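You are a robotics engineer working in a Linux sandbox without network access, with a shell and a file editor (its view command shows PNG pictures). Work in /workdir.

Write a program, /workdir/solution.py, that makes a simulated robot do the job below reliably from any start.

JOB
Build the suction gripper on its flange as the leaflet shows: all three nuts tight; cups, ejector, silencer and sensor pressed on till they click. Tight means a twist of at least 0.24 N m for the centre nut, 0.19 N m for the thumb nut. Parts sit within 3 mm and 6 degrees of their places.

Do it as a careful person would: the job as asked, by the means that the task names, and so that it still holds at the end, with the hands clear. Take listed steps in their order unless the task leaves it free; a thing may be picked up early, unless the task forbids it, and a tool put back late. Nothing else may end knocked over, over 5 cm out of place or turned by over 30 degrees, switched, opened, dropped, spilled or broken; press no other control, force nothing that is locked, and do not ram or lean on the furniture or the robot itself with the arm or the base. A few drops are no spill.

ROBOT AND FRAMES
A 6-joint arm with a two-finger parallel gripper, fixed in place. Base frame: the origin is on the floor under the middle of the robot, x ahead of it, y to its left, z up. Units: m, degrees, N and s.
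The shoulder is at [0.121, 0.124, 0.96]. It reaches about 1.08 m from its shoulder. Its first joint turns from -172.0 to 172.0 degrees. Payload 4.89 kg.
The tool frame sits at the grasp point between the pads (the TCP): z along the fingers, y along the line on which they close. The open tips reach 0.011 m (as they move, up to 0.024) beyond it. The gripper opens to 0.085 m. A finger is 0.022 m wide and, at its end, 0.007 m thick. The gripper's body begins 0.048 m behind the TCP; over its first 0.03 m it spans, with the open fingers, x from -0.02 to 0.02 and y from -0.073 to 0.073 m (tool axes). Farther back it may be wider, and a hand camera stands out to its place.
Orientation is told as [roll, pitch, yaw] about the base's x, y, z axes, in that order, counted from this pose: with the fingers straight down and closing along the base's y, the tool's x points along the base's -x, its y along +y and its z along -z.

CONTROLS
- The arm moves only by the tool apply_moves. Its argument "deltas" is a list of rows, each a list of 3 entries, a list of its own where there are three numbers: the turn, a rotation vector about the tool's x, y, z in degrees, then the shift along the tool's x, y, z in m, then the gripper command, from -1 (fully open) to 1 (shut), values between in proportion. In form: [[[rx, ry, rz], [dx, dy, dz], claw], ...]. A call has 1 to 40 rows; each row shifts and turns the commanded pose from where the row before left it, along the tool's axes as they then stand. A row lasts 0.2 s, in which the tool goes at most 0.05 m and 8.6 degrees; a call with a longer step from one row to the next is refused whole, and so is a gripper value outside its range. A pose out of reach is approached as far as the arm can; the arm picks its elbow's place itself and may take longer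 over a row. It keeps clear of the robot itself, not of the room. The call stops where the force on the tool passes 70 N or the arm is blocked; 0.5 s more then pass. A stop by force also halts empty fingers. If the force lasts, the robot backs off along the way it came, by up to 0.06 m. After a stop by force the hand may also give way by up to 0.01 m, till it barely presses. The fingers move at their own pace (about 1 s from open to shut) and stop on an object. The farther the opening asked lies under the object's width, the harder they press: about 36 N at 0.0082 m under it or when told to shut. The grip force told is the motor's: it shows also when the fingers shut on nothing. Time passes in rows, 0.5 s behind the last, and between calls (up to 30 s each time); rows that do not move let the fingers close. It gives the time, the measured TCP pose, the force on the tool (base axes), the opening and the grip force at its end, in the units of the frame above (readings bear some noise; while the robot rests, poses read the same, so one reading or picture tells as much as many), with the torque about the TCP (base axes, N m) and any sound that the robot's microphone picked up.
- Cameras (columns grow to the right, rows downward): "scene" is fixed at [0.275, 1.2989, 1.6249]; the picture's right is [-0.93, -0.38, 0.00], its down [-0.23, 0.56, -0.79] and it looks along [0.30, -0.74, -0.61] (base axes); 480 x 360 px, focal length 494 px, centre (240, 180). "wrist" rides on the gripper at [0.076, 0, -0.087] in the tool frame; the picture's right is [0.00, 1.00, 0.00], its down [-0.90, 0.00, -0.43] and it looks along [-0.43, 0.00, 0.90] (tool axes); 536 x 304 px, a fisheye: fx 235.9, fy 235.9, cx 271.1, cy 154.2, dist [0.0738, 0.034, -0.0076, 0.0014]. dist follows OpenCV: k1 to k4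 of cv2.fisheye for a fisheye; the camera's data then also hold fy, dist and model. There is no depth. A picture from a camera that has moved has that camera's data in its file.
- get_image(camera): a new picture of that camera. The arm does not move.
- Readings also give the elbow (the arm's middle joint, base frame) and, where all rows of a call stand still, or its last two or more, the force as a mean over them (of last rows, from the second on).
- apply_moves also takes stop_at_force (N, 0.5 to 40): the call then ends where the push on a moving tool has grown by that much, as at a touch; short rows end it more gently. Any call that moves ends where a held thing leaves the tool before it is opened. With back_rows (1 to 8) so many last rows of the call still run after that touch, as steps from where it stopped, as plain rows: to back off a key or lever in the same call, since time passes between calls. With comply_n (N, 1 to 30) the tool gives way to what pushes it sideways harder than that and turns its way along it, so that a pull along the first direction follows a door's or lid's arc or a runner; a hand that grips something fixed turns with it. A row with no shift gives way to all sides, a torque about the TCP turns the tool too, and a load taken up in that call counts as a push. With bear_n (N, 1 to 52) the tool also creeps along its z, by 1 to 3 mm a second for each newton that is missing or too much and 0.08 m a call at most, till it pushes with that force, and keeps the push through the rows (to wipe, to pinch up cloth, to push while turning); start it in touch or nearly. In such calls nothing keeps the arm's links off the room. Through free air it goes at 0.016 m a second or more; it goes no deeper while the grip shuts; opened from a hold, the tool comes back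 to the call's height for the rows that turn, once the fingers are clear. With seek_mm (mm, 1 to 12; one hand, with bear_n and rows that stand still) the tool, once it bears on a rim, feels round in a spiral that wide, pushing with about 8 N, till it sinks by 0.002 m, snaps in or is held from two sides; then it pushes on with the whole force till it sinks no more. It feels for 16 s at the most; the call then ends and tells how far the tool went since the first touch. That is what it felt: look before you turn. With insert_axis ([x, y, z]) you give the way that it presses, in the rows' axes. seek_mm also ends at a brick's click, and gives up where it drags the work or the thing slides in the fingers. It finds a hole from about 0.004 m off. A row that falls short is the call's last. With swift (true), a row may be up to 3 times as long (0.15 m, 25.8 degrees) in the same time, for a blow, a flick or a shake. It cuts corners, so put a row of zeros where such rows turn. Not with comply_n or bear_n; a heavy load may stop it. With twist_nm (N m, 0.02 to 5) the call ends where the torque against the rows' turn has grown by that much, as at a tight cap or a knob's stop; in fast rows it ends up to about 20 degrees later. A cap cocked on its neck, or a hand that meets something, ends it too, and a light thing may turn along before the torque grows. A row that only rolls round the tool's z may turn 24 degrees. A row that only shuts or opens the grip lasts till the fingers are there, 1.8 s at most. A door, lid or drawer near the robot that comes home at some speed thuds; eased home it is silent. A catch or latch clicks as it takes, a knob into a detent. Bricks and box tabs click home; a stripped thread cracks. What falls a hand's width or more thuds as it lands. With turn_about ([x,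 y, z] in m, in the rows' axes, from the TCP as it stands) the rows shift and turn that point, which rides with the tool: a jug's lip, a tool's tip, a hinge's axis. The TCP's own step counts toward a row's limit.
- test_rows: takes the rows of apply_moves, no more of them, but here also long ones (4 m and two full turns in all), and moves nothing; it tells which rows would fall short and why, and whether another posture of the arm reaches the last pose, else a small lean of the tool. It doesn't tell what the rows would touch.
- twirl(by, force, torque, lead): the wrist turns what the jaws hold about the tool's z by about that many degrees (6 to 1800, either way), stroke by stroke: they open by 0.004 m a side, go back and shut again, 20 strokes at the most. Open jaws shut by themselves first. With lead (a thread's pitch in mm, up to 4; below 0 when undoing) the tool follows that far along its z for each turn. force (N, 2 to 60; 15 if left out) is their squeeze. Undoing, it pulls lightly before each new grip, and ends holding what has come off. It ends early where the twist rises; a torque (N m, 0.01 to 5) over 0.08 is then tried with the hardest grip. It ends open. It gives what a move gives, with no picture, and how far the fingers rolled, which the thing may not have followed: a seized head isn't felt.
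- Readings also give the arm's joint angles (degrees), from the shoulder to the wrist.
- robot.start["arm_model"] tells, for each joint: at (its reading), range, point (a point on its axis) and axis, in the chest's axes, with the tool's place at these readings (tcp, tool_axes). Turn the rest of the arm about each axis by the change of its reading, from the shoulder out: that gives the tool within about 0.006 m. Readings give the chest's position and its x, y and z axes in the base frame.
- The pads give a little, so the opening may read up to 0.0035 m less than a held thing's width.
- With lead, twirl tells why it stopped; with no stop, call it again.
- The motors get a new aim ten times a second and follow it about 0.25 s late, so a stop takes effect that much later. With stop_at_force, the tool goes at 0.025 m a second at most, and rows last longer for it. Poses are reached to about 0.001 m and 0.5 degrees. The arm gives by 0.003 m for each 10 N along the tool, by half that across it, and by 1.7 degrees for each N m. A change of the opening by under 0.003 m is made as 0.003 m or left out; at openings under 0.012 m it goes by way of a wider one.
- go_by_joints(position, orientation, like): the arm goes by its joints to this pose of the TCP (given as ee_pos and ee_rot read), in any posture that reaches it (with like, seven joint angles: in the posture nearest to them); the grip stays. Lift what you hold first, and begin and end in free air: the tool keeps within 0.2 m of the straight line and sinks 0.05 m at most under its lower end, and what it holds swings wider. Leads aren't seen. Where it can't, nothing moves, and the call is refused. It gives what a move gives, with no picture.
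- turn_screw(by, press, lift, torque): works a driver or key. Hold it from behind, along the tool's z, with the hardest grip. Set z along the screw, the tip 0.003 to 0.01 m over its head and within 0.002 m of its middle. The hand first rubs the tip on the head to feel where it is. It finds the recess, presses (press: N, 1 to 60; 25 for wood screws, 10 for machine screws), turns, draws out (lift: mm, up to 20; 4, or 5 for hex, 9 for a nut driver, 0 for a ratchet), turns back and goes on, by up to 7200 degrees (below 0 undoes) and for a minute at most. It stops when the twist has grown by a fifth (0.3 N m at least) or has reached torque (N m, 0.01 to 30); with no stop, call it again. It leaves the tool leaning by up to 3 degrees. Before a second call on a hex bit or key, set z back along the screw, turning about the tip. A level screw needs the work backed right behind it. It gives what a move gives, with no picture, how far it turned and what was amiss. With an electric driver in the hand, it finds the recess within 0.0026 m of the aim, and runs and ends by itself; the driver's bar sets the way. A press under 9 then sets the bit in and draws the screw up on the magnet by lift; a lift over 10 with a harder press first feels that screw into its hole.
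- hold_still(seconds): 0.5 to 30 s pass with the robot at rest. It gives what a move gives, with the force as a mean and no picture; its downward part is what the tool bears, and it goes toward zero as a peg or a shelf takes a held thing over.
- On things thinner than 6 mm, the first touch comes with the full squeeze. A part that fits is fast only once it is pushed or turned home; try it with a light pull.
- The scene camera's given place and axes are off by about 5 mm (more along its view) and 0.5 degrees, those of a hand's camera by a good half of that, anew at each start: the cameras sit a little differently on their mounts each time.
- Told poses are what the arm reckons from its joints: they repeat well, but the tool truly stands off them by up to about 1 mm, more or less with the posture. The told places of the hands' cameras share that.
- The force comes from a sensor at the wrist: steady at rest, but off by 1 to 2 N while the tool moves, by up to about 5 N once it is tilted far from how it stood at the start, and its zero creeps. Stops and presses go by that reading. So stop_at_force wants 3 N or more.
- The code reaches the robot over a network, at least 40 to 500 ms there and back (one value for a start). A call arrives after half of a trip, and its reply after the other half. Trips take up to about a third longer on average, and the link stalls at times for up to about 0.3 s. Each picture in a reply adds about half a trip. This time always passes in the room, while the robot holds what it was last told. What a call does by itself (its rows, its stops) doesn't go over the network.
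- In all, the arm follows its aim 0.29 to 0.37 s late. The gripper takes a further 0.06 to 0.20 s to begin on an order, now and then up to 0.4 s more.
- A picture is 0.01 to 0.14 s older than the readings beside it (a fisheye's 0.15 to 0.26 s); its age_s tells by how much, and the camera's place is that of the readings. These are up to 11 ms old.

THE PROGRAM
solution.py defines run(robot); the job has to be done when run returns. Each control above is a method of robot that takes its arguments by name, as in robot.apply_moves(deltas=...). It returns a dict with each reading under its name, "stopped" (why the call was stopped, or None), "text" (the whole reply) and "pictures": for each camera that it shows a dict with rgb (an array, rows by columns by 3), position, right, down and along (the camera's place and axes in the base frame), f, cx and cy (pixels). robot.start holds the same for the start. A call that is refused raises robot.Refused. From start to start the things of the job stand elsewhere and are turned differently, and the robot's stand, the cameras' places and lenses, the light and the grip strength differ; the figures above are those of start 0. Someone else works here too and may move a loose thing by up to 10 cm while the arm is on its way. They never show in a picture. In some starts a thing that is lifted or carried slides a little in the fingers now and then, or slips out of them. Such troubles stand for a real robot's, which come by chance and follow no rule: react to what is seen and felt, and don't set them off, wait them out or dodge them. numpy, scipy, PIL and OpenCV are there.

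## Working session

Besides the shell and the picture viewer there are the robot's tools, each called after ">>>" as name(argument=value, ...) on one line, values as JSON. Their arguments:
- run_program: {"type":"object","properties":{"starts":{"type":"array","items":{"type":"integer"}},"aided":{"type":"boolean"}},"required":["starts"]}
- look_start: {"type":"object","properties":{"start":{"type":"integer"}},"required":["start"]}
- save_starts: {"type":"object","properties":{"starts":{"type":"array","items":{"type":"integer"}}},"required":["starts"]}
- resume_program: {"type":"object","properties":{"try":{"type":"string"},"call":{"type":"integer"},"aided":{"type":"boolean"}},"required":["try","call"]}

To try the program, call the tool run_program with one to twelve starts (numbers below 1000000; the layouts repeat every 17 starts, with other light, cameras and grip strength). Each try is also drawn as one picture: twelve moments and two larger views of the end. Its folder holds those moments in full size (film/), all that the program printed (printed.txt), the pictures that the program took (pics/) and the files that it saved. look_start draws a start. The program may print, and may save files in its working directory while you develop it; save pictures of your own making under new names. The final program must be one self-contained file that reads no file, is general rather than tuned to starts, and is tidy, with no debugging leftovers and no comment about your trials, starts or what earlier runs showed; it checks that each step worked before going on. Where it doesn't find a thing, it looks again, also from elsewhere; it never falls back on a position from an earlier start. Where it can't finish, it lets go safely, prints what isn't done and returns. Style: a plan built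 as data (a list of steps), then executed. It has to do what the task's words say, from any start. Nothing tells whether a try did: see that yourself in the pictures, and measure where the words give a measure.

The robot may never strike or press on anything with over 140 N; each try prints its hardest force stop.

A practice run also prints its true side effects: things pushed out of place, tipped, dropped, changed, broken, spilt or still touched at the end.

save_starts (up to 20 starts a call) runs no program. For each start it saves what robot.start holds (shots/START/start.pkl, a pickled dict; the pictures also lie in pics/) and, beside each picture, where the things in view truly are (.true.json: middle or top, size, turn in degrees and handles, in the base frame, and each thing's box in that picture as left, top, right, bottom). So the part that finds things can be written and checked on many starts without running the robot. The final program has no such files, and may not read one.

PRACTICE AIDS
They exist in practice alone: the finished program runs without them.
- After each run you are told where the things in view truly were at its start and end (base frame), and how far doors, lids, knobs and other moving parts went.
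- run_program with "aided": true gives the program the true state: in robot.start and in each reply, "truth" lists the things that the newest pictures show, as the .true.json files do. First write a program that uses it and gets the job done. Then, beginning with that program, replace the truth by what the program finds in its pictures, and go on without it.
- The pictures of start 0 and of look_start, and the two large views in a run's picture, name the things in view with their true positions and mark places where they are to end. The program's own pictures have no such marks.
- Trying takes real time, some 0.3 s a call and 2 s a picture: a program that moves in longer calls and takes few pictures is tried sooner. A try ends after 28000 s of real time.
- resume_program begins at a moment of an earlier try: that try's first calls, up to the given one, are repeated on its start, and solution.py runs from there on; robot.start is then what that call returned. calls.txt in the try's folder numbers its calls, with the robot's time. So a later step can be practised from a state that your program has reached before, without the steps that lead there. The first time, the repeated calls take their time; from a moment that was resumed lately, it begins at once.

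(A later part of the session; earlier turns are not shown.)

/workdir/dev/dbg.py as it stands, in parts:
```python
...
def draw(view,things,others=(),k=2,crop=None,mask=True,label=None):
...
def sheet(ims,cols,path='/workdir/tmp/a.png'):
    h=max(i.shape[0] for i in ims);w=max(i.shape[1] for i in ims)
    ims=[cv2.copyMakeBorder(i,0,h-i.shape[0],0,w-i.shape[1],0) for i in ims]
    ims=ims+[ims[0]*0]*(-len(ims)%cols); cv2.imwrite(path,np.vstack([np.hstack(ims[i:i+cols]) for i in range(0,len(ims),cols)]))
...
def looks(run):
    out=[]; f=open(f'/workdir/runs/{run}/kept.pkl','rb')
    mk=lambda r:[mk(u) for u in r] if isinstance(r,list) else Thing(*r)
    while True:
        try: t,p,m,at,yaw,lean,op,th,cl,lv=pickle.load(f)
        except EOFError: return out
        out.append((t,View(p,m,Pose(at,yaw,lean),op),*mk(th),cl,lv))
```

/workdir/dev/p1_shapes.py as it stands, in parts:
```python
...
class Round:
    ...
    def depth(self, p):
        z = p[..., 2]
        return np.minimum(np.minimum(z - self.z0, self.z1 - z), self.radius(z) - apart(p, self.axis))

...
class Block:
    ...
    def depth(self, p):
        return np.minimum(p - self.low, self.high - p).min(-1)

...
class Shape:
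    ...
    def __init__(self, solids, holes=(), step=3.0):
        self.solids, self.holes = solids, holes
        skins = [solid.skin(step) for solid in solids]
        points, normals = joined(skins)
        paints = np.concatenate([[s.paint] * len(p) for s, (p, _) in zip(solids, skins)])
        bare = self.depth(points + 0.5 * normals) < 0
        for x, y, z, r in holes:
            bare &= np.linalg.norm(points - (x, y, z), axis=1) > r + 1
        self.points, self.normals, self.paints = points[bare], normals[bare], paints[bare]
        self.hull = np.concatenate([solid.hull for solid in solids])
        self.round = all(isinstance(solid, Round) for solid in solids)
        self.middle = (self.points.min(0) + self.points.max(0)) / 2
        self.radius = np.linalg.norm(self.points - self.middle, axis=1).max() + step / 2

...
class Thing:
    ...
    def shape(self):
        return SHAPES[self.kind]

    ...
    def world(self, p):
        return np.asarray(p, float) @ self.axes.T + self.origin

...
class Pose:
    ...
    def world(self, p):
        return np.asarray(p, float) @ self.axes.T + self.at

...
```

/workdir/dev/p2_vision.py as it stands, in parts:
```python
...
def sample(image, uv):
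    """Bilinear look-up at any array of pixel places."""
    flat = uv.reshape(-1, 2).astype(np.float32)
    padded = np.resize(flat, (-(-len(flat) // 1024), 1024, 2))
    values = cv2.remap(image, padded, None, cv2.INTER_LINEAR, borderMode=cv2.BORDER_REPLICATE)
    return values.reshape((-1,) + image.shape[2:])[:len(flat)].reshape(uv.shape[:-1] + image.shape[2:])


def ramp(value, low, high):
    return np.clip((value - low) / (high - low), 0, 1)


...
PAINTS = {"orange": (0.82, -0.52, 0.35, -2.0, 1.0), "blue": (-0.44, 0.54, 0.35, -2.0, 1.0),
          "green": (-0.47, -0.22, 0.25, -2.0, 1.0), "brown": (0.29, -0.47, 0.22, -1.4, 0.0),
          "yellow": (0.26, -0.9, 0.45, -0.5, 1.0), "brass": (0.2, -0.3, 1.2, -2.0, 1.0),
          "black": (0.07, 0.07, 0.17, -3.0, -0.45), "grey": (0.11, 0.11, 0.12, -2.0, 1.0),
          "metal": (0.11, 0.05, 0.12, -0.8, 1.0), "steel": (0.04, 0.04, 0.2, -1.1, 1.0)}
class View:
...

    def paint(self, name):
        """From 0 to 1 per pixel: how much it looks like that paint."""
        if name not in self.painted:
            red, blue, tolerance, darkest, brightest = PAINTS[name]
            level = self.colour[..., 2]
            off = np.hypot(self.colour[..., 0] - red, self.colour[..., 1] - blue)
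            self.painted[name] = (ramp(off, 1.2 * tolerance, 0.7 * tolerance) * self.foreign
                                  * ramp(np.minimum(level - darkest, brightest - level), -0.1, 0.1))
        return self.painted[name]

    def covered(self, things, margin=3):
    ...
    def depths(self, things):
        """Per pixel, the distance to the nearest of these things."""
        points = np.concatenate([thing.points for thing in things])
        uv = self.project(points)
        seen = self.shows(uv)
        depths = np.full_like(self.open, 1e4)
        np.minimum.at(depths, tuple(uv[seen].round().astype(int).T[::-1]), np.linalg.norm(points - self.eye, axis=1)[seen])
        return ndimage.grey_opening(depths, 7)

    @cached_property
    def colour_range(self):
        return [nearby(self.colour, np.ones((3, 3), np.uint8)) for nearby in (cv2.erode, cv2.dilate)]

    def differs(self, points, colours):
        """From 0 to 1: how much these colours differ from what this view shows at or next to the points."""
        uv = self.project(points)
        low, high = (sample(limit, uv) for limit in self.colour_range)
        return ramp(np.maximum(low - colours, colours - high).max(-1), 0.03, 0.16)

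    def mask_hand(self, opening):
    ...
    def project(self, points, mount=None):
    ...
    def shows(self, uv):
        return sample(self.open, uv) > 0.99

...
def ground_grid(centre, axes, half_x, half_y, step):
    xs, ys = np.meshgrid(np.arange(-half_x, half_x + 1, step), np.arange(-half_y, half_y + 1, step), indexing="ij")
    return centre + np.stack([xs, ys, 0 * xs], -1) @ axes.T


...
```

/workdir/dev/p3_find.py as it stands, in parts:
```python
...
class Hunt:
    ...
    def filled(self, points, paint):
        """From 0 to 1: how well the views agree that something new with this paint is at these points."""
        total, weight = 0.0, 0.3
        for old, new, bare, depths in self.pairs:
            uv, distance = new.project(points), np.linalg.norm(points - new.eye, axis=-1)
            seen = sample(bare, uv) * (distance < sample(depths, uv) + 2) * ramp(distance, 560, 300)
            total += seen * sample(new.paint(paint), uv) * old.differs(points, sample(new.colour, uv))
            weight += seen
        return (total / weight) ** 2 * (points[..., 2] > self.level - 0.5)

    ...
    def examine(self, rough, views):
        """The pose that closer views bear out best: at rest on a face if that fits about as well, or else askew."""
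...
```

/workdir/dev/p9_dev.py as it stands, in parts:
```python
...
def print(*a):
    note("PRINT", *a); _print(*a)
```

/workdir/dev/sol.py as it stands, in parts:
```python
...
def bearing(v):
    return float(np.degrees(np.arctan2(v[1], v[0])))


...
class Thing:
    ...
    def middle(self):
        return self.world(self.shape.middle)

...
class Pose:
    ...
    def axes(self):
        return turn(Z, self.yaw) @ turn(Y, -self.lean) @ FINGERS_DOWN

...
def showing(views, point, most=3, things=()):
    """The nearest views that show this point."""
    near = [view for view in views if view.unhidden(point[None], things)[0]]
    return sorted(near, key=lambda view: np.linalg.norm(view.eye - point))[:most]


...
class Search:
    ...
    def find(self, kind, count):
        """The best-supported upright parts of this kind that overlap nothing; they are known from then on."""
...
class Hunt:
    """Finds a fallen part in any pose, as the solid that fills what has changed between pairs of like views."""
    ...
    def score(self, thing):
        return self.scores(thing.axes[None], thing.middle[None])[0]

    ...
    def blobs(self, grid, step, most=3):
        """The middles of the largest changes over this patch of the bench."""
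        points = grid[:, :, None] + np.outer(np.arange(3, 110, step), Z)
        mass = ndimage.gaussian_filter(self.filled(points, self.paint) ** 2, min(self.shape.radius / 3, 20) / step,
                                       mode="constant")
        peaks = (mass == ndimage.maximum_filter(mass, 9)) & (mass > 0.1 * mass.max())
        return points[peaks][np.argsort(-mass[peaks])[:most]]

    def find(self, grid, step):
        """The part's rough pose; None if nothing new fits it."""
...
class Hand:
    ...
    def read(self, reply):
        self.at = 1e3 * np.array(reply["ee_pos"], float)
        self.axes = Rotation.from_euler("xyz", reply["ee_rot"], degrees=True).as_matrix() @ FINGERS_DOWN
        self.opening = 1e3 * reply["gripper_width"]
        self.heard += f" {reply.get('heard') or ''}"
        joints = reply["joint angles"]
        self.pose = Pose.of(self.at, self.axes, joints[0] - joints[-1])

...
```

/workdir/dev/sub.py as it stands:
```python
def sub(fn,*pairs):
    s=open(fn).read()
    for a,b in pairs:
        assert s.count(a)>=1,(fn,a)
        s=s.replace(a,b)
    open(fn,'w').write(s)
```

```bash
cd /workdir/runs; for s in 1 2 3 4; do echo == $s; cut -c1-190 015_start$s/log.txt | head -70; done
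```

```text
== 1
27   survey
59 flange <flange [633.8,285.3,740.7] t0> [-2.6,-0.2,1.5,-0.3,0.4,0.1] {}
59 STEP left pin
70   confirm pin <pin [871.3,260.1,740.3] t0> [0.6,0.3,0.] 0.40
77   grip pin <G L0 c0> w 8.10 off [0.4,0.3,0.7]
80   DROP <pin [635.7,306.7,820.1] t0>
83   LOSE <pin [635.9,306.5,820.] t0>
83 PRINT left pin: the pin slipped out of the fingers
83   RECOVER None
94   feel pin None 
94   HUNT pin [635.9,306.5,740.7] 200 200
122   rough [622.7,303.1,785.8] 84 0.60
136   examined [622.8,307.7,788.4] 90 80:0.20 100:0.19 0:0.11 90:0.38 90:0.36
139   confirm pin <pin [608.9,306.9,788.4] t90> [0.,-1.3,0.] 0.56
147   grip pin <G L32 c32> w 8.10 off [-0.1,0.2,0.2]
148   set_down pin <P [508.5,242.3,764.5] y-78 L-58>
166   confirm pin <pin [502.2,265.2,740.3] t0> [-0.8,-0.6,0.] 0.52
172   grip pin <G L0 c0> w 8.10 off [-0.3,0.3,-0.]
186     seek [0.2,-1.1,-14.3] w 8.10 F [0.,-0.8,1.9]  stopped in row 3: it sank and 
186   lowered [1.2,-1.6,-0.6] w 8.10
195   feel pin -0.20 
195 STEP right pin
200   confirm pin <pin [863.3,-42.4,740.3] t0> [0.2,-0.1,0.] 0.45
206   grip pin <G L0 c0> w 8.10 off [0.1,-0.7,0.4]
210   DROP <pin [709.1,163.7,801.4] t0>
212   LOSE <pin [709.1,163.6,801.6] t0>
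212 PRINT right pin: the pin slipped out of the fingers
212   RECOVER None
224   feel pin None 
224   HUNT pin [709.1,163.5,740.7] 200 200
250   rough [699.,146.8,743.4] 91 0.68
266   examined [700.4,145.1,744.4] 90 98:0.28 82:0.26 90:0.52 90:0.51
269   confirm pin <pin [694.9,132.5,744.4] t90> [1.4,-0.4,0.] 0.51
282   grip pin <G L28 c18> w 8.10 off [0.1,-0.7,-0.1]
283   set_down pin <P [688.8,88.4,763.7] y78 L-62>
303   confirm pin <pin [682.9,66.3,740.3] t1> [-0.5,0.1,0.] 0.38
309   grip pin <G L0 c0> w 8.10 off [0.7,-0.1,-0.1]
318   lowered [1.2,-0.4,-0.6] w 8.10
327   feel pin -0.20 
327 STEP beam
331   confirm cup <cup [610.1,169.,740.7] t0> [0.2,0.1,0.] 0.82
338   grip cup <G L0 c0> w 24.10 off [-0.8,0.2,0.8]
339   set_down cup <P [633.9,65.3,777.1] y-11 L0>
352   confirm sleeve <sleeve [560.5,387.7,740.7] t0> [-0.,-0.6,0.] 0.69
360   grip sleeve <G L0 c0> w 16.00 off [0.6,0.1,-0.3]
362   set_down sleeve <P [503.7,265.3,774.9] y11 L0>
378   confirm sleeve None
380   confirm beam <beam [738.9,378.,740.7] t0> [-0.3,-0.,0.] 0.74
387   grip beam <G L0 c1> w 36.00 off [0.2,0.6,0.]
395   DROP <beam [633.9,285.4,837.2] t0>
398   LOSE <beam [633.9,285.6,837.4] t0>
398 PRINT beam: the beam slipped out of the fingers
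398   RECOVER None
412   feel beam 0.03 
417   measure beam [0.2,-0.2,0.] 0.98
417 PRINT Done.
417   RECOVER None
== 2
30   survey
66 flange <flange [584.,233.8,739.8] t0> [-0.9,0.9,-3.,-0.4,0.1,0.] {}
66 STEP left pin
76   confirm pin <pin [474.8,155.6,739.4] t0> [0.,0.2,0.] 0.23
84   grip pin <G L0 c0> w 8.20 off [0.5,-0.2,-0.2]
89   DROP <pin [584.4,257.,807.1] t0>
93   LOSE <pin [584.4,256.9,807.3] t0>
93 PRINT left pin: the pin slipped out of the fingers
93   RECOVER None
104   feel pin None 
104   HUNT pin [584.5,256.8,739.8] 200 200
137   rough [598.2,259.9,752.7] 20 0.62
156   examined [598.2,259.9,752.7] 20 20:0.00 160:0.00 0:0.00 90:0.00 90:0.00
160   confirm pin <pin [602.7,261.8,739.6] t20> [0.,0.,0.] 0.00
168 PRINT left pin: the fingers met something at the pin
168   RECOVER None
176   confirm pin <pin [602.7,261.8,739.6] t20> [0.,0.,0.] 0.00
184 PRINT left pin: the fingers met something at the pin
184   RECOVER None
193   confirm pin <pin [602.7,261.8,739.6] t20> [0.,0.,0.] 0.00
201 PRINT left pin: the fingers met something at the pin
201   RECOVER None
209   confirm pin <pin [602.7,261.8,739.6] t20> [0.,0.,0.] 0.00
217 PRINT left pin: the fingers met something at the pin
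217   RECOVER None
225   confirm pin <pin [602.7,261.8,739.6] t20> [0.,0.,0.] 0.00
233 PRINT left pin: the fingers met something at the pin
233   RECOVER None
241   confirm pin <pin [602.7,261.8,739.6] t20> [0.,0.,0.] 0.00
249 PRINT left pin: the fingers met something at the pin
249   RECOVER None
257   confirm pin <pin [602.7,261.8,739.6] t20> [0.,0.,0.] 0.00
265 PRINT left pin: the fingers met something at the pin
265 PRINT Stopped: all attempts at the left pin failed.
265   RECOVER None
== 3
27   survey
60 flange <flange [585.3,285.5,740.2] t0> [-0.6,1.1,-0.7,-0.,0.1,-0.1] {'pin': 1}
60 STEP left pin
60   HUNT pin [645.3,285.4,740.2] 540 340
120   rough none
120   survey 0
165   survey 100
196   confirm pin <pin [646.1,178.7,739.8] t0> [-0.2,0.7,0.] 0.45
204   grip pin <G L0 c0> w 8.10 off [0.6,0.2,0.6]
209   DROP <pin [586.2,308.7,807.4] t0>
212   LOSE <pin [586.2,308.7,807.3] t0>
212 PRINT left pin: the pin slipped out of the fingers
212   RECOVER None
223   feel pin None 
223   HUNT pin [586.3,308.6,740.2] 200 200
251   rough [583.9,303.,756.7] 7 0.58
268   examined [583.9,303.,756.7] 7 7:0.00 173:0.00 0:0.00 0:0.00 90:0.00 90:0.00
271   confirm pin <pin [584.1,301.3,742.8] t7> [0.,0.,0.] 0.00
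281 PRINT left pin: the fingers met something at the pin
281   RECOVER None
287   confirm pin <pin [584.1,301.3,742.8] t7> [0.,0.,0.] 0.00
297 PRINT left pin: the fingers met something at the pin
297   RECOVER None
304   confirm pin <pin [584.1,301.3,742.8] t7> [0.,0.,0.] 0.00
313 PRINT left pin: the fingers met something at the pin
313   RECOVER None
320   confirm pin <pin [584.1,301.3,742.8] t7> [0.,0.,0.] 0.00
330 PRINT left pin: the fingers met something at the pin
330   RECOVER None
336   confirm pin <pin [584.1,301.3,742.8] t7> [0.,0.,0.] 0.00
345 PRINT left pin: the fingers met something at the pin
345   RECOVER None
352   confirm pin <pin [584.1,301.3,742.8] t7> [0.,0.,0.] 0.00
361 PRINT left pin: the fingers met something at the pin
361   RECOVER None
368   confirm pin <pin [584.1,301.3,742.8] t7> [0.,0.,0.] 0.00
378 PRINT left pin: the fingers met something at the pin
378 PRINT Stopped: all attempts at the left pin failed.
378   RECOVER None
== 4
26   survey
56 flange <flange [585.7,386.1,739.3] t0> [-1.8,-0.1,-5.9,0.3,0.1,-0.3] {}
56 STEP left pin
66   confirm pin <pin [575.6,507.2,738.9] t0> [-0.4,0.2,0.] 0.29
72   grip pin <G L0 c0> w 8.00 off [-0.2,-0.1,-0.8]
76   DROP <pin [583.9,409.7,805.5] t0>
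79   LOSE <pin [584.1,409.2,805.6] t0>
79 PRINT left pin: the pin slipped out of the fingers
79   RECOVER None
88   feel pin 3.70 
95     bear10 [0.6,0.5,-1.4] w 0.00 F [0.6,3.9,9.4]  
96   feel pin 4.20 {'push': 10}
102   feel pin 4.00 
104   LOSE <pin [586.7,409.4,773.3] t0>
104   confirm pin None
104   HUNT pin [586.7,409.4,739.3] 200 200
135   rough [584.2,394.9,785.7] 20 0.45
148   examined [582.4,393.4,796.9] 0 10:0.10 166:0.09 0:0.10 0:0.11 90:0.00 90:-0.00
152   confirm pin <pin [581.9,393.1,782.9] t0> [-0.5,-0.4,0.] 0.23
159   grip pin <G L0 c2> w 7.60 off [-0.2,0.5,0.1]
161   set_down pin <P [695.7,386.1,781.2] y25 L0>
170   LOSE <beam [760.9,414.8,739.3] t0>
170   confirm pin <pin [695.9,386.6,738.9] t0> [-0.2,0.1,0.] 0.17
187 PRINT left pin: the fingers met something at the pin
187   RECOVER None
193   confirm pin <pin [695.8,383.2,738.9] t0> [-0.1,-3.4,0.] 0.15
210 PRINT left pin: the fingers met something at the pin
210   RECOVER None
217   LOSE <pin [696.5,382.9,738.9] t0>
217   confirm pin None
217   LOOK ROUND [696.5,382.9,739.3]
227   confirm pin <pin [841.3,248.2,738.9] t0> [-2.,0.5,0.] 0.38
235 PRINT left pin: the fingers met something at the pin
235   RECOVER None
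241   confirm pin <pin [842.6,248.3,738.9] t0> [1.3,0.1,0.] 0.41
256   LOSE <pin [842.6,248.3,738.9] t0>
258 PRINT left pin: the pin was not between the fingers
258   RECOVER None
262   LOOK ROUND [842.6,248.3,739.3]
268   HUNT pin [842.6,248.3,739.3] 200 200
297   rough [666.8,362.6,742.2] 88 0.62
314   examined [660.9,379.8,743.] 90 93:0.02 88:0.02 0:0.05 0:0.05 90:0.08 90:0.08
317   LOSE <pin [657.8,367.6,743.] t90>
317   confirm pin None
317   HUNT pin [658.4,381.6,739.3] 200 200
347   rough [695.2,448.6,741.7] 89 0.60
365   examined [696.2,445.8,752.9] 0 88:0.02 91:0.02 0:0.06 0:0.06 90:0.02 90:0.04
368   LOSE <pin [697.8,449.4,738.9] t0>
368   confirm pin None
368   LOOK ROUND [697.8,449.4,739.3]
376   HUNT pin [697.8,449.4,739.3] 200 200
404   rough [680.5,377.2,741.7] 89 0.62
421   examined [677.9,379.6,743.] 90 89:0.08 93:0.06 0:0.08 0:0.09 90:0.15 90:0.16
424   confirm pin <pin [684.8,364.3,743.] t90> [-1.,-3.8,0.] 0.11
424 PRINT left pin: there is no way to take the pin
424   RECOVER None
432   LOSE <pin [685.6,366.7,743.] t90>
432   confirm pin None
432   HUNT pin [677.9,378.3,739.3] 200 200
460   rough [644.1,442.2,749.8] 89 0.65
478   examined [637.3,443.7,753.] 90 93:0.02 89:0.02 0:0.02 0:0.02 90:0.05 90:0.05
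481   LOSE <pin [630.6,455.9,753.] t90>
481   confirm pin None
481   HUNT pin [637.5,443.8,739.3] 200 200
509   rough [623.6,447.7,751.] 85 0.65
525   examined [615.5,447.8,762.9] 0 85:0.01 100:0.04 0:0.10 0:0.11 90:0.08 90:0.06
530   confirm pin <pin [614.2,449.5,748.9] t0> [-1.2,1.7,0.] 0.31
538   LOSE <pin [614.2,449.5,748.9] t0>
540 PRINT left pin: the pin was not between the fingers
540   RECOVER None
```

```bash
cd /workdir/dev; cat dbg.py; cat t15.py; cat sub.py; cat sol.py | head -20; cat v7.py
```

```text
import sys,pickle,glob,json,time,os
sys.path.insert(0,'/workdir/dev')
src=''.join(open(f).read() for f in sorted(glob.glob('/workdir/dev/p[0-8]_*.py')))
open('/workdir/dev/sol.py','w').write(src)
from sol import *
def load(s): return pickle.load(open(f'/workdir/shots/{s}/start.pkl','rb'))
def draw(view,things,others=(),k=2,crop=None,mask=True,label=None):
    im=np.array(view.picture['rgb'])[...,::-1].copy()
    if mask: im[view.open<1]=im[view.open<1]*.7+np.array([50,0,0])
    x0=y0=0
    if crop is not None:
        c,h=crop; x0,y0=int(c[0]-h),int(c[1]-h); im=cv2.getRectSubPix(im,(2*h,2*h),(x0+h-.5,y0+h-.5))
    im=cv2.resize(im,None,fx=k,fy=k,interpolation=cv2.INTER_CUBIC)
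    for t in things:
        P,n=view.outline(t,[o for o in others if o is not t])
        for p in view.project(P): cv2.circle(im,(int(round((p[0]-x0+.5)*k-.5)),int(round((p[1]-y0+.5)*k-.5))),1 if k>2.5 else 0,(0,0,255) if t.kind!='beam' else (255,255,0),-1)
    if label: cv2.putText(im,label,(3,14),0,.45,(0,255,255),1)
    return im
def sheet(ims,cols,path='/workdir/tmp/a.png'):
    h=max(i.shape[0] for i in ims);w=max(i.shape[1] for i in ims)
    ims=[cv2.copyMakeBorder(i,0,h-i.shape[0],0,w-i.shape[1],0) for i in ims]
    ims=ims+[ims[0]*0]*(-len(ims)%cols); cv2.imwrite(path,np.vstack([np.hstack(ims[i:i+cols]) for i in range(0,len(ims),cols)]))
def kept(run):
    out=[]; f=open(f'/workdir/runs/{run}/kept.pkl','rb')
    mk=lambda r:[mk(u) for u in r] if isinstance(r,list) else Thing(*r)
    while True:
        try: n,p,m,at,yaw,lean,op,th=pickle.load(f)
        except EOFError: return out
        out.append((n,View(p,m,Pose(at,yaw,lean),op),mk(th)))
def pics(run,mount):
    out=[]
    for j in sorted(glob.glob(f'/workdir/runs/{run}/pics/*wrist.json')):
        p=json.load(open(j)); p['rgb']=cv2.imread(j[:-4]+'png')[...,::-1]; out.append(p)
    return out

def looks(run):
    out=[]; f=open(f'/workdir/runs/{run}/kept.pkl','rb')
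    mk=lambda r:[mk(u) for u in r] if isinstance(r,list) else Thing(*r)
    while True:
        try: t,p,m,at,yaw,lean,op,th,cl,lv=pickle.load(f)
        except EOFError: return out
        out.append((t,View(p,m,Pose(at,yaw,lean),op),*mk(th),cl,lv))
from dbg import *
L=looks('012_start2'); pairs=[]
for t,v,loose,fixed,cl,lv in L:
    if 175<t<212:
        t0,o,*_=min((l for l in L if l[0]<75),key=lambda l:np.linalg.norm(l[1].eye-v.eye))
        pairs.append((o,v)); st=(loose,fixed,lv)
loose,fixed,lv=st; print([ (p.kind) for p in fixed],[p.kind for p in loose if p.kind=='pin'])
pt=np.array([571,251,788.])
pairs=[p for p in pairs if p[1].shows(p[1].project(pt[None]))[0]]; print(len(pairs))
t=time.time(); h=Hunt('pin',pairs,fixed,loose,lv); g=ground_grid(np.r_[584,256,lv],np.eye(3),200,200,3)
print(h.blobs(g,3),time.time()-t); p=h.find(g,3); print(p.middle,p.tilt,bearing(p.axes[:,2]),h.score(p),time.time()-t)
ims=[]
for o,v,b,d in h.pairs:
    ims.append(draw(v,[p],fixed,k=4,crop=(v.project(pt),25),mask=False))
    c=v.project(pt).astype(int); dd=cv2.getRectSubPix(np.clip((d-np.linalg.norm(v.eye-pt))*3+128,0,255).astype(np.uint8),(50,50),tuple(c.astype(float))); ims.append(cv2.cvtColor(cv2.resize(dd,None,fx=4,fy=4,interpolation=0),cv2.COLOR_GRAY2BGR))
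sheet(ims,6)
def sub(fn,*pairs):
    s=open(fn).read()
    for a,b in pairs:
        assert s.count(a)>=1,(fn,a)
        s=s.replace(a,b)
    open(fn,'w').write(s)
"""Builds the suction gripper on its flange, step by step as the leaflet shows.

Lengths are in millimetres, angles in degrees and forces in newtons; they are
converted where the robot is spoken to. Places are in the robot's base frame.
"""
from collections import Counter
from dataclasses import dataclass, field, replace
from functools import cached_property, lru_cache
from itertools import product

import cv2
import numpy as np
from scipy import ndimage
from scipy.optimize import least_squares
from scipy.spatial import KDTree
from scipy.spatial.distance import cdist
from scipy.spatial.transform import Rotation

X, Y, Z = np.eye(3)
FINGERS_DOWN = np.diag([-1.0, 1.0, -1.0])
from dbg import *
def crops(run,t0,t1,pt,h=30,k=4):
    out=[]
    for t,v,loose,fixed,cl,lv in looks(run):
        pt=np.array(pt,float)
        if t0<=t<=t1 and v.shows(v.project(pt[None]))[0] and np.linalg.norm(v.eye-pt)<400:
            out.append(draw(v,[],k=k,crop=(v.project(pt),h),mask=False,label=f'{run[4:]} {t:.0f} d{np.linalg.norm(v.eye-pt):.0f}'))
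    return out
if __name__=='__main__':
    a=crops('012_start2',100,350,(571,251,788))[:10]; b=crops('012_start4',113,160,(593,399,788))[:5]; c=crops('012_start4',90,160,(598,462,744))[:5]; d=crops('012_start3',90,205,(658,120,744))[:5]
    print(len(a),len(b),len(c),len(d)); sheet(a+b+c+d,5)
```

```bash
cd /workdir/dev; cat > hh.py <<'E'
from dbg import *
import re
def hunts(run):
    """[(kind, centre, hx, hy, pairs, close views, loose, fixed, level)]"""
    L=looks(run); lines=open(f'/workdir/runs/{run}/log.txt').read().splitlines(); out=[]
    t0=next(float(l.split()[0]) for l in lines if ' flange <' in l)
    first=[l for l in L if l[0]<=t0+.6]; mount=next(l for l in L if l[0]>t0+.6)[1].mount
    for l in L: l[1].mount=mount
    for i,line in enumerate(lines):
        m=re.match(r'(\d+)\s+HUNT (.*) \[(.*)\] (\d+) (\d+)',line)
        if not m: continue
        a=float(m[1]); nxt=[x for x in lines[i+1:] if 'rough' in x]
        if not nxt: continue
        b=float(nxt[0].split()[0]); ex=[x for x in lines[i+1:i+4] if 'examined' in x]
        mine=[l for l in L if a+.6<l[0]]
        n=0; pairs=[]
        for l in mine:
            o=min(first,key=lambda f:np.linalg.norm(f[1].eye-l[1].eye))
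            if np.linalg.norm(o[1].eye-l[1].eye)>3 or l[0]>b+.6: break
            pairs.append((o[1],l[1])); st=l
        close=[l[1] for l in mine[len(pairs):len(pairs)+3]] if ex else []
        out.append((m[2],np.array(eval(m[3])),float(m[4]),float(m[5]),pairs,close,st[2],st[3],st[5]))
    return out
E
cat > h1.py <<'E'
from hh import *
kind,c,hx,hy,pairs,close,loose,fixed,lv=hunts(sys.argv[1])[int(sys.argv[2])]
pt=np.array(eval(sys.argv[3]),float)
t=time.time(); h=Hunt(kind,pairs,fixed,loose,lv); g=ground_grid(c,fixed[0].axes,hx,hy,3.5)
print(len(pairs),h.blobs(g,3.5),time.time()-t); p=h.find(g,3.5); print(p.middle,p.tilt,bearing(p.axes[:,2]),h.score(p),time.time()-t)
ims=[]
for o,v,b,d in h.pairs:
    cr=(v.project(pt),35)
    ims.append(draw(o,[],fixed,k=3,crop=(o.project(pt),35),mask=False))
    ims.append(draw(v,[p],[],k=3,crop=cr,mask=False))
    c=v.project(pt).astype(int); dd=cv2.getRectSubPix(np.clip((d-np.linalg.norm(v.eye-pt))*3+128,0,255).astype(np.uint8),(70,70),tuple(c.astype(float))); ims.append(cv2.cvtColor(cv2.resize(dd,None,fx=3,fy=3,interpolation=0),cv2.COLOR_GRAY2BGR))
sheet(ims,6)
E
python h1.py 015_start2 0 594,249,788
```

```text
7 [[594.49630622 243.29726465 784.8       ]
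 [594.50013642 257.29726413 760.3       ]] 0.6658003330230713
[598.49908134 259.67921122 753.96689018] 25 -164.55528409118008 0.6260315160125715 3.286132335662842
```

View /workdir/tmp/a.png

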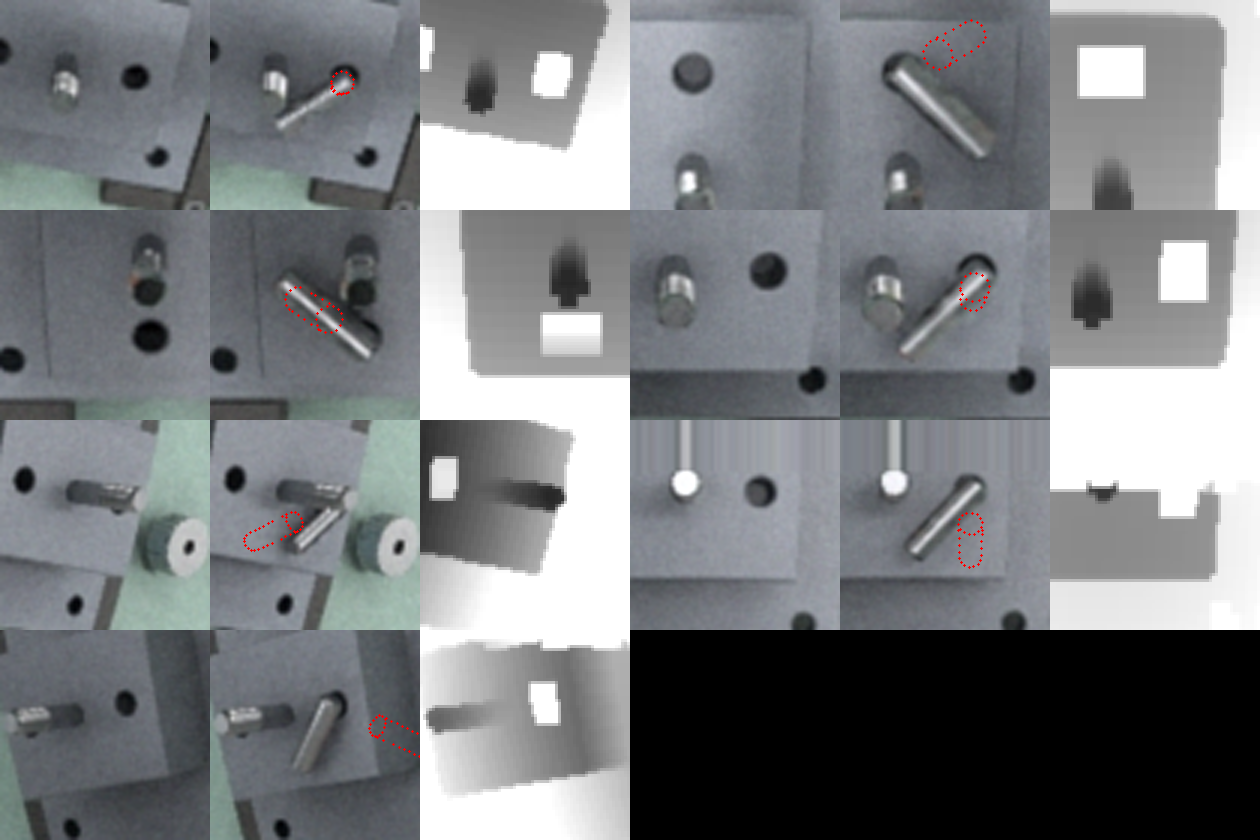

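```bash
cd /workdir/dev; python - <<'E'
from sub import sub
sub('p1_shapes.py',("""        bare = self.depth(points + 0.5 * normals) < 0
        for x""","""        bare = self.depth(points + 0.5 * normals) < 0
        self.cloak = points[bare]
        for x"""))
sub('p2_vision.py',("""        points = np.concatenate([thing.points for thing in things])
        uv = self.project(points)
        seen = self.shows(uv)
        depths = np.full_like(self.open, 1e4)
        np.minimum.at(depths, tuple(uv[seen].round().astype(int).T[::-1]), np.linalg.norm(points - self.eye, axis=1)[seen])
        return ndimage.grey_opening(depths, 7)""","""        points = np.concatenate([thing.world(thing.shape.cloak) for thing in things])
        points = points[self.shows(self.project(points))]
        columns, rows = self.project(points).round().astype(int).T
        depths = np.full_like(self.open, 1e4)
        np.minimum.at(depths, (rows, columns), np.linalg.norm(points - self.eye, axis=1))
        return ndimage.grey_opening(depths, 9)"""))
sub('p3_find.py',("total, weight = 0.0, 0.3\n        for old","total, weight = 0.0, 0.7\n        for old"))
E
cat > h1.py <<'E'
from hh import *
kind,c,hx,hy,pairs,close,loose,fixed,lv=hunts(sys.argv[1])[int(sys.argv[2])]
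t=time.time(); h=Hunt(kind,pairs,fixed,loose,lv); g=ground_grid(c,fixed[0].axes,hx,hy,3.5)
print(len(pairs),h.blobs(g,3.5).round(),time.time()-t); p=h.find(g,3.5); print(p.middle,p.tilt,bearing(p.axes[:,2]),h.score(p),time.time()-t)
pt=np.array(eval(sys.argv[3]),float) if len(sys.argv)>3 else p.middle
e=h.examine(p,close); print(e.middle,e.tilt,[(t.tilt,round(s,2)) for s,t in h.options],time.time()-t)
ims=[]; R=int(max(35,1.5*p.shape.radius)); k=105/R
for o,v,b,d in h.pairs:
    cr=(v.project(pt),R)
    ims.append(draw(o,[],fixed,k=k,crop=(o.project(pt),R),mask=False))
    ims.append(draw(v,[p],[],k=k,crop=cr,mask=False))
for v in close: ims.append(draw(v,[e],[],k=k,crop=(v.project(pt),R),mask=False,label='close'))
sheet(ims,6)
E
python h1.py 015_start2 0;python h1.py 015_start3 1; python h1.py 015_start4 0 
```

```text
7 [[594. 243. 788.]] 0.6837151050567627
[595.12159404 242.78484024 784.75269625] 90 147.5335827148865 0.45016670089551075 2.3538522720336914
[592.58215391 246.15048097 787.46661335] 90 [(92, np.float64(0.14)), (87, np.float64(0.13)), (0, np.float64(0.03)), (0, np.float64(0.04)), (90, np.float64(0.16)), (90, np.float64(0.14))] 3.1844444274902344
7 [[579. 295. 789.]] 0.6791870594024658
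[577.40469558 296.43056354 788.46194211] 106 -105.74585471796846 0.5239413672750479 2.291996955871582
[578.22296445 298.62548373 787.95551856] 72 [(110, np.float64(0.21)), (72, np.float64(0.21)), (0, np.float64(0.12)), (90, np.float64(0.17)), (90, np.float64(0.17))] 3.021204948425293
7 [[590. 396. 788.]] 0.6600213050842285
[585.73361933 394.72198653 793.98980405] 164 31.317049667533762 0.3788949150744999 2.3073439598083496
[585.62226597 394.46243056 794.14574836] 20 [(165, np.float64(0.09)), (20, np.float64(0.11)), (0, np.float64(0.09)), (0, np.float64(0.1)), (90, np.float64(0.04)), (90, np.float64(0.04))] 3.06949520111084
```

View /workdir/tmp/a.png

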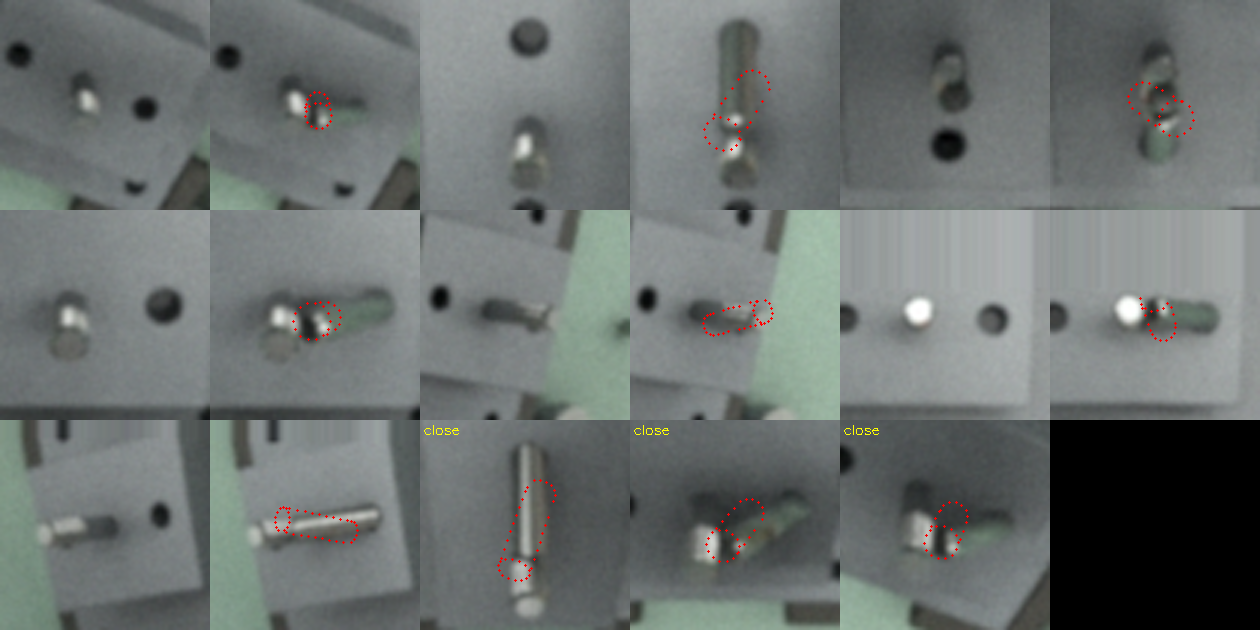

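```bash
cd /workdir/dev; cat > h2.py <<'E'
from hh import *
ims=[]
for run,i,pt in (('015_start4',0,(586,400,793)),('015_start2',0,(594,249,788)),('015_start3',1,(580,298,788)),('015_start1',1,(700,145,744))):
    kind,c,hx,hy,pairs,close,loose,fixed,lv=hunts(run)[i]; pt=np.array(pt,float)
    row=[];row2=[]
    for o,v in pairs:
        cv_=v.project(pt); R=25
        uv=np.stack(np.meshgrid(np.arange(-R,R,1/3),np.arange(-R,R,1/3)),-1)+cv_
        low,high=(sample(l,uv+o.project(pt)-cv_) for l in o.colour_range); col=sample(v.colour,uv)
        d=np.maximum(np.maximum(low-col,col-high),0)
        raw=(col-sample(o.colour,uv+o.project(pt)-cv_))
        row.append(draw(v,[],k=3,crop=(cv_,R),mask=False))
        row2.append(np.clip(np.dstack([d[...,1]*3,d[...,0]*3,d[...,2]])*255/.3,0,255).astype(np.uint8))
    ims+=row+row2
sheet(ims,7)
E
python h2.py
```

```text
(no output)
```

View /workdir/tmp/a.png

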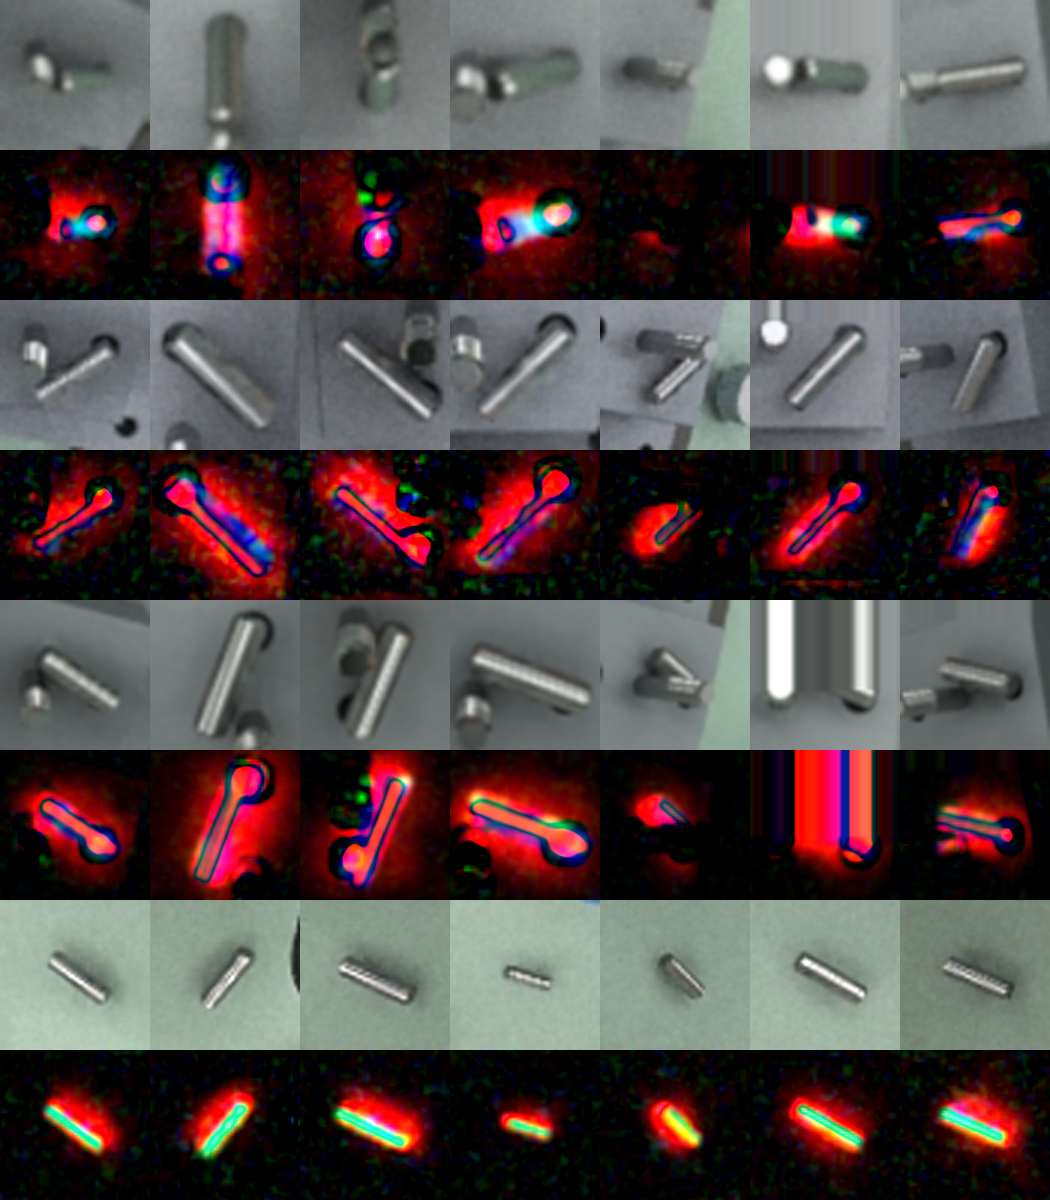

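```bash
cd /workdir/dev; python - <<'E'
from sub import sub
sub('p2_vision.py',('''    def colour_range(self):
        return [nearby(self.colour, np.ones((3, 3), np.uint8)) for nearby in (cv2.erode, cv2.dilate)]

    def differs(self, points, colours):
        """From 0 to 1: how much these colours differ from what this view shows at or next to the points."""
        uv = self.project(points)
        low, high = (sample(limit, uv) for limit in self.colour_range)
        return ramp(np.maximum(low - colours, colours - high).max(-1), 0.03, 0.16)
''','''    def looks(self):
        """Per pixel, the colour and the steepness of the brightness."""
        return np.dstack([self.colour, np.hypot(*np.gradient(self.colour[..., 2]))])

    @cached_property
    def range_of_looks(self):
        return [nearby(self.looks, np.ones((3, 3), np.uint8)) for nearby in (cv2.erode, cv2.dilate)]

    def differs(self, points, looks):
        """From 0 to 1: how far these looks are from this view's at the points. A soft shadow counts for little."""
        low, high = (sample(limit, self.project(points)) for limit in self.range_of_looks)
        return ramp(np.maximum((low - looks) / (0.05, 0.05, 0.8, 1), (looks - high) / (0.05, 0.05, 0.15, 0.05)).max(-1),
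                    0.3, 1)
'''))
sub('p3_find.py',("sample(new.paint(paint), uv) * old.differs(points, sample(new.colour, uv))","sample(new.paint(paint, anywhere=True), uv) * old.differs(points, sample(new.looks, uv))"))
sub('p2_vision.py',('''    def paint(self, name):
        """From 0 to 1 per pixel: how much it looks like that paint."""
        if name not in self.painted:
            red, blue, tolerance, darkest, brightest = PAINTS[name]
            level = self.colour[..., 2]
            off = np.hypot(self.colour[..., 0] - red, self.colour[..., 1] - blue)
            self.painted[name] = (ramp(off, 1.2 * tolerance, 0.7 * tolerance) * self.foreign
                                  * ramp(np.minimum(level - darkest, brightest - level), -0.1, 0.1))
        return self.painted[name]
''','''    def paint(self, name, anywhere=False):
        """From 0 to 1 per pixel: how much it looks like that paint, and unless anywhere, unlike the bench."""
        if name not in self.painted:
            red, blue, tolerance, darkest, brightest = PAINTS[name]
            level = self.colour[..., 2]
            off = np.hypot(self.colour[..., 0] - red, self.colour[..., 1] - blue)
            match = (ramp(off, 1.2 * tolerance, 0.7 * tolerance)
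                     * ramp(np.minimum(level - darkest, brightest - level), -0.1, 0.1))
            self.painted[name] = match * self.foreign, match
        return self.painted[name][anywhere]
'''))
E
cat > h2.py <<'E'
from hh import *
ims=[]
for run,i,pt in (('015_start4',0,(586,400,793)),('015_start2',0,(594,249,788)),('015_start3',1,(580,298,788)),('015_start1',1,(700,145,744))):
    kind,c,hx,hy,pairs,close,loose,fixed,lv=hunts(run)[i]; pt=np.array(pt,float)
    row=[];row2=[]
    for o,v in pairs:
        cv_=v.project(pt); R=25
        uv=np.stack(np.meshgrid(np.arange(-R,R,1/3),np.arange(-R,R,1/3)),-1)+cv_
        sh=o.project(pt)-cv_; o.project=lambda p:p
        d=o.differs(uv+sh,sample(v.looks,uv)); pa=sample(v.paint('steel',True),uv)
        row.append(draw(v,[],k=3,crop=(cv_,R),mask=False))
        row2.append(np.clip(np.dstack([d*pa,d*pa,d])*255,0,255).astype(np.uint8))
    ims+=row+row2
sheet(ims,7)
E
python h2.py
```

```text
(no output)
```

View /workdir/tmp/a.png

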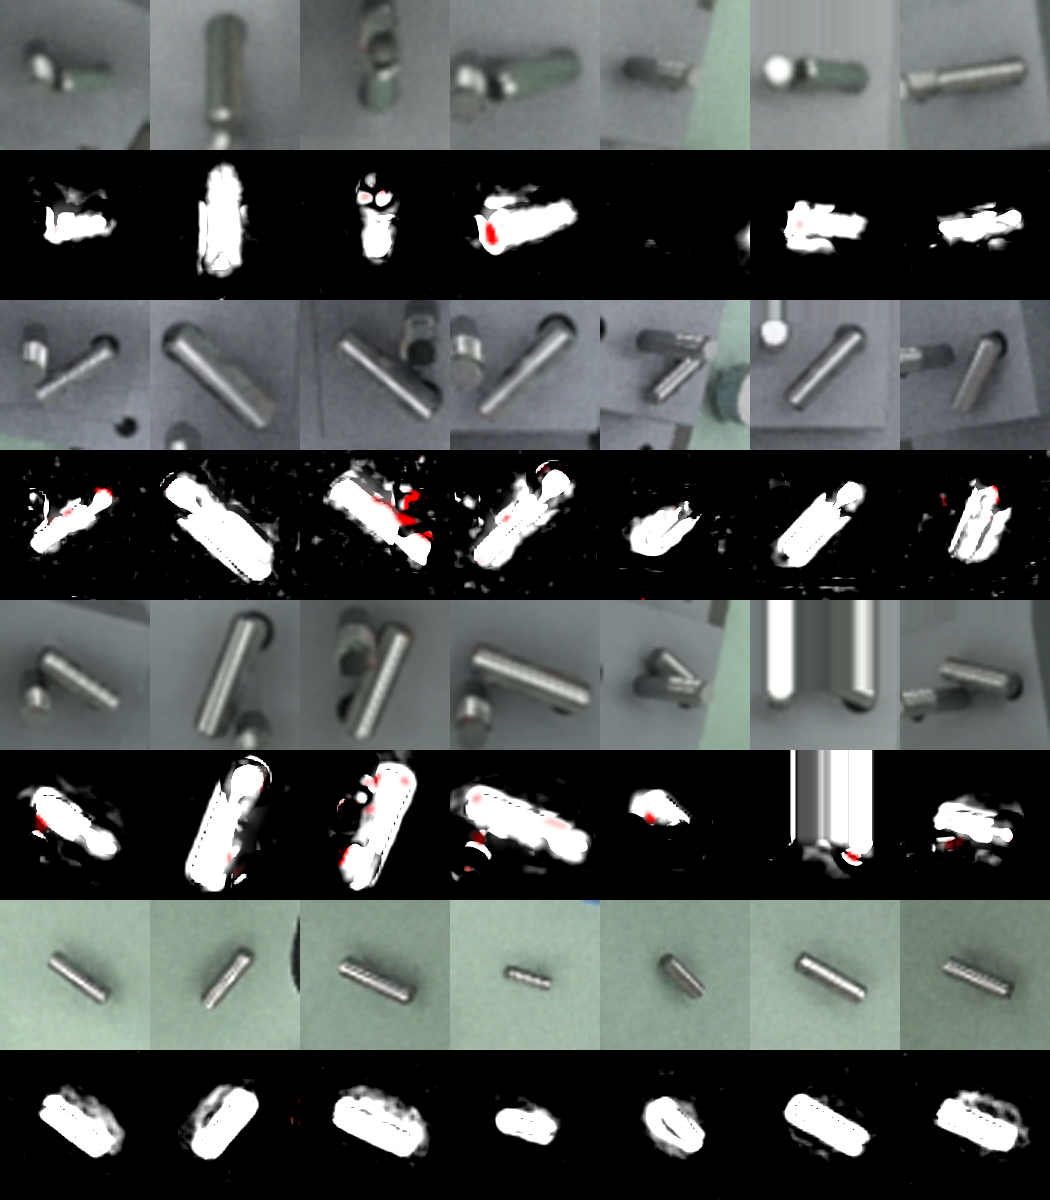

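```bash
cd /workdir/dev; sed -i 's/(0.05, 0.05, 0.15, 0.05))/(0.05, 0.05, 0.15, 0.09))/' p2_vision.py; cat > h3.py <<'E'
from hh import *
ims=[]
for a in sys.argv[1:]:
    run,i=a.split(':')
    kind,c,hx,hy,pairs,close,loose,fixed,lv=hunts(run)[int(i)]
    t=time.time(); h=Hunt(kind,pairs,fixed,loose,lv); g=ground_grid(c,fixed[0].axes,hx,hy,3.5)
    p=h.find(g,3.5)
    if p is None: print(a,'none'); continue
    s=f'{a} rough {p.middle.round()} t{p.tilt} s{h.score(p):.2f}'
    if close:
        e=h.examine(p,close); s+=f' exam {e.middle.round(1)} t{e.tilt} '+' '.join(f'{t.tilt}:{s:.2f}' for s,t in h.options)
    else: e=p
    print(s,f'{time.time()-t:.0f}s')
    pt=p.middle; R=int(max(30,1.5*p.shape.radius)); k=90/R
    for v in showing([v for o,v in pairs],pt,3): ims.append(draw(v,[p],[],k=k,crop=(v.project(pt),R),mask=False,label=a[4:]))
    for v in (close or [pairs[0][1]]*3): ims.append(draw(v,[e],[],k=k,crop=(v.project(pt),R),mask=False,label='close'))
sheet(ims,6)
E
python h3.py 015_start4:0 015_start2:0 015_start3:1 015_start1:0 015_start1:1 015_start4:1
```

```text
015_start4:0 rough [585. 401. 793.] t36 s0.65 exam [587.  400.  791.6] t41 41:0.15 139:0.15 0:0.07 0:0.07 90:0.06 90:0.06 5s
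015_start2:0 rough [593. 248. 787.] t85 s0.66 exam [593.  250.5 787.5] t90 96:0.25 85:0.23 0:0.02 90:0.28 90:0.26 6s
015_start3:1 rough [580. 298. 789.] t95 s0.68 exam [579.8 298.8 787.9] t90 92:0.31 90:0.31 0:0.12 0:0.13 90:0.38 90:0.37 5s
015_start1:0 rough [623. 307. 789.] t92 s0.66 exam [622.9 307.7 788.4] t90 93:0.37 87:0.36 0:0.06 90:0.49 90:0.47 3s
015_start1:1 rough [700. 145. 746.] t86 s0.73 exam [700.4 145.2 744.4] t90 88:0.42 93:0.41 90:0.57 90:0.59 4s
015_start4:1 rough [664. 369. 743.] t82 s0.56 exam [661.  370.1 743. ] t90 81:0.03 99:0.03 0:0.05 0:0.04 90:0.05 90:0.06 6s
```

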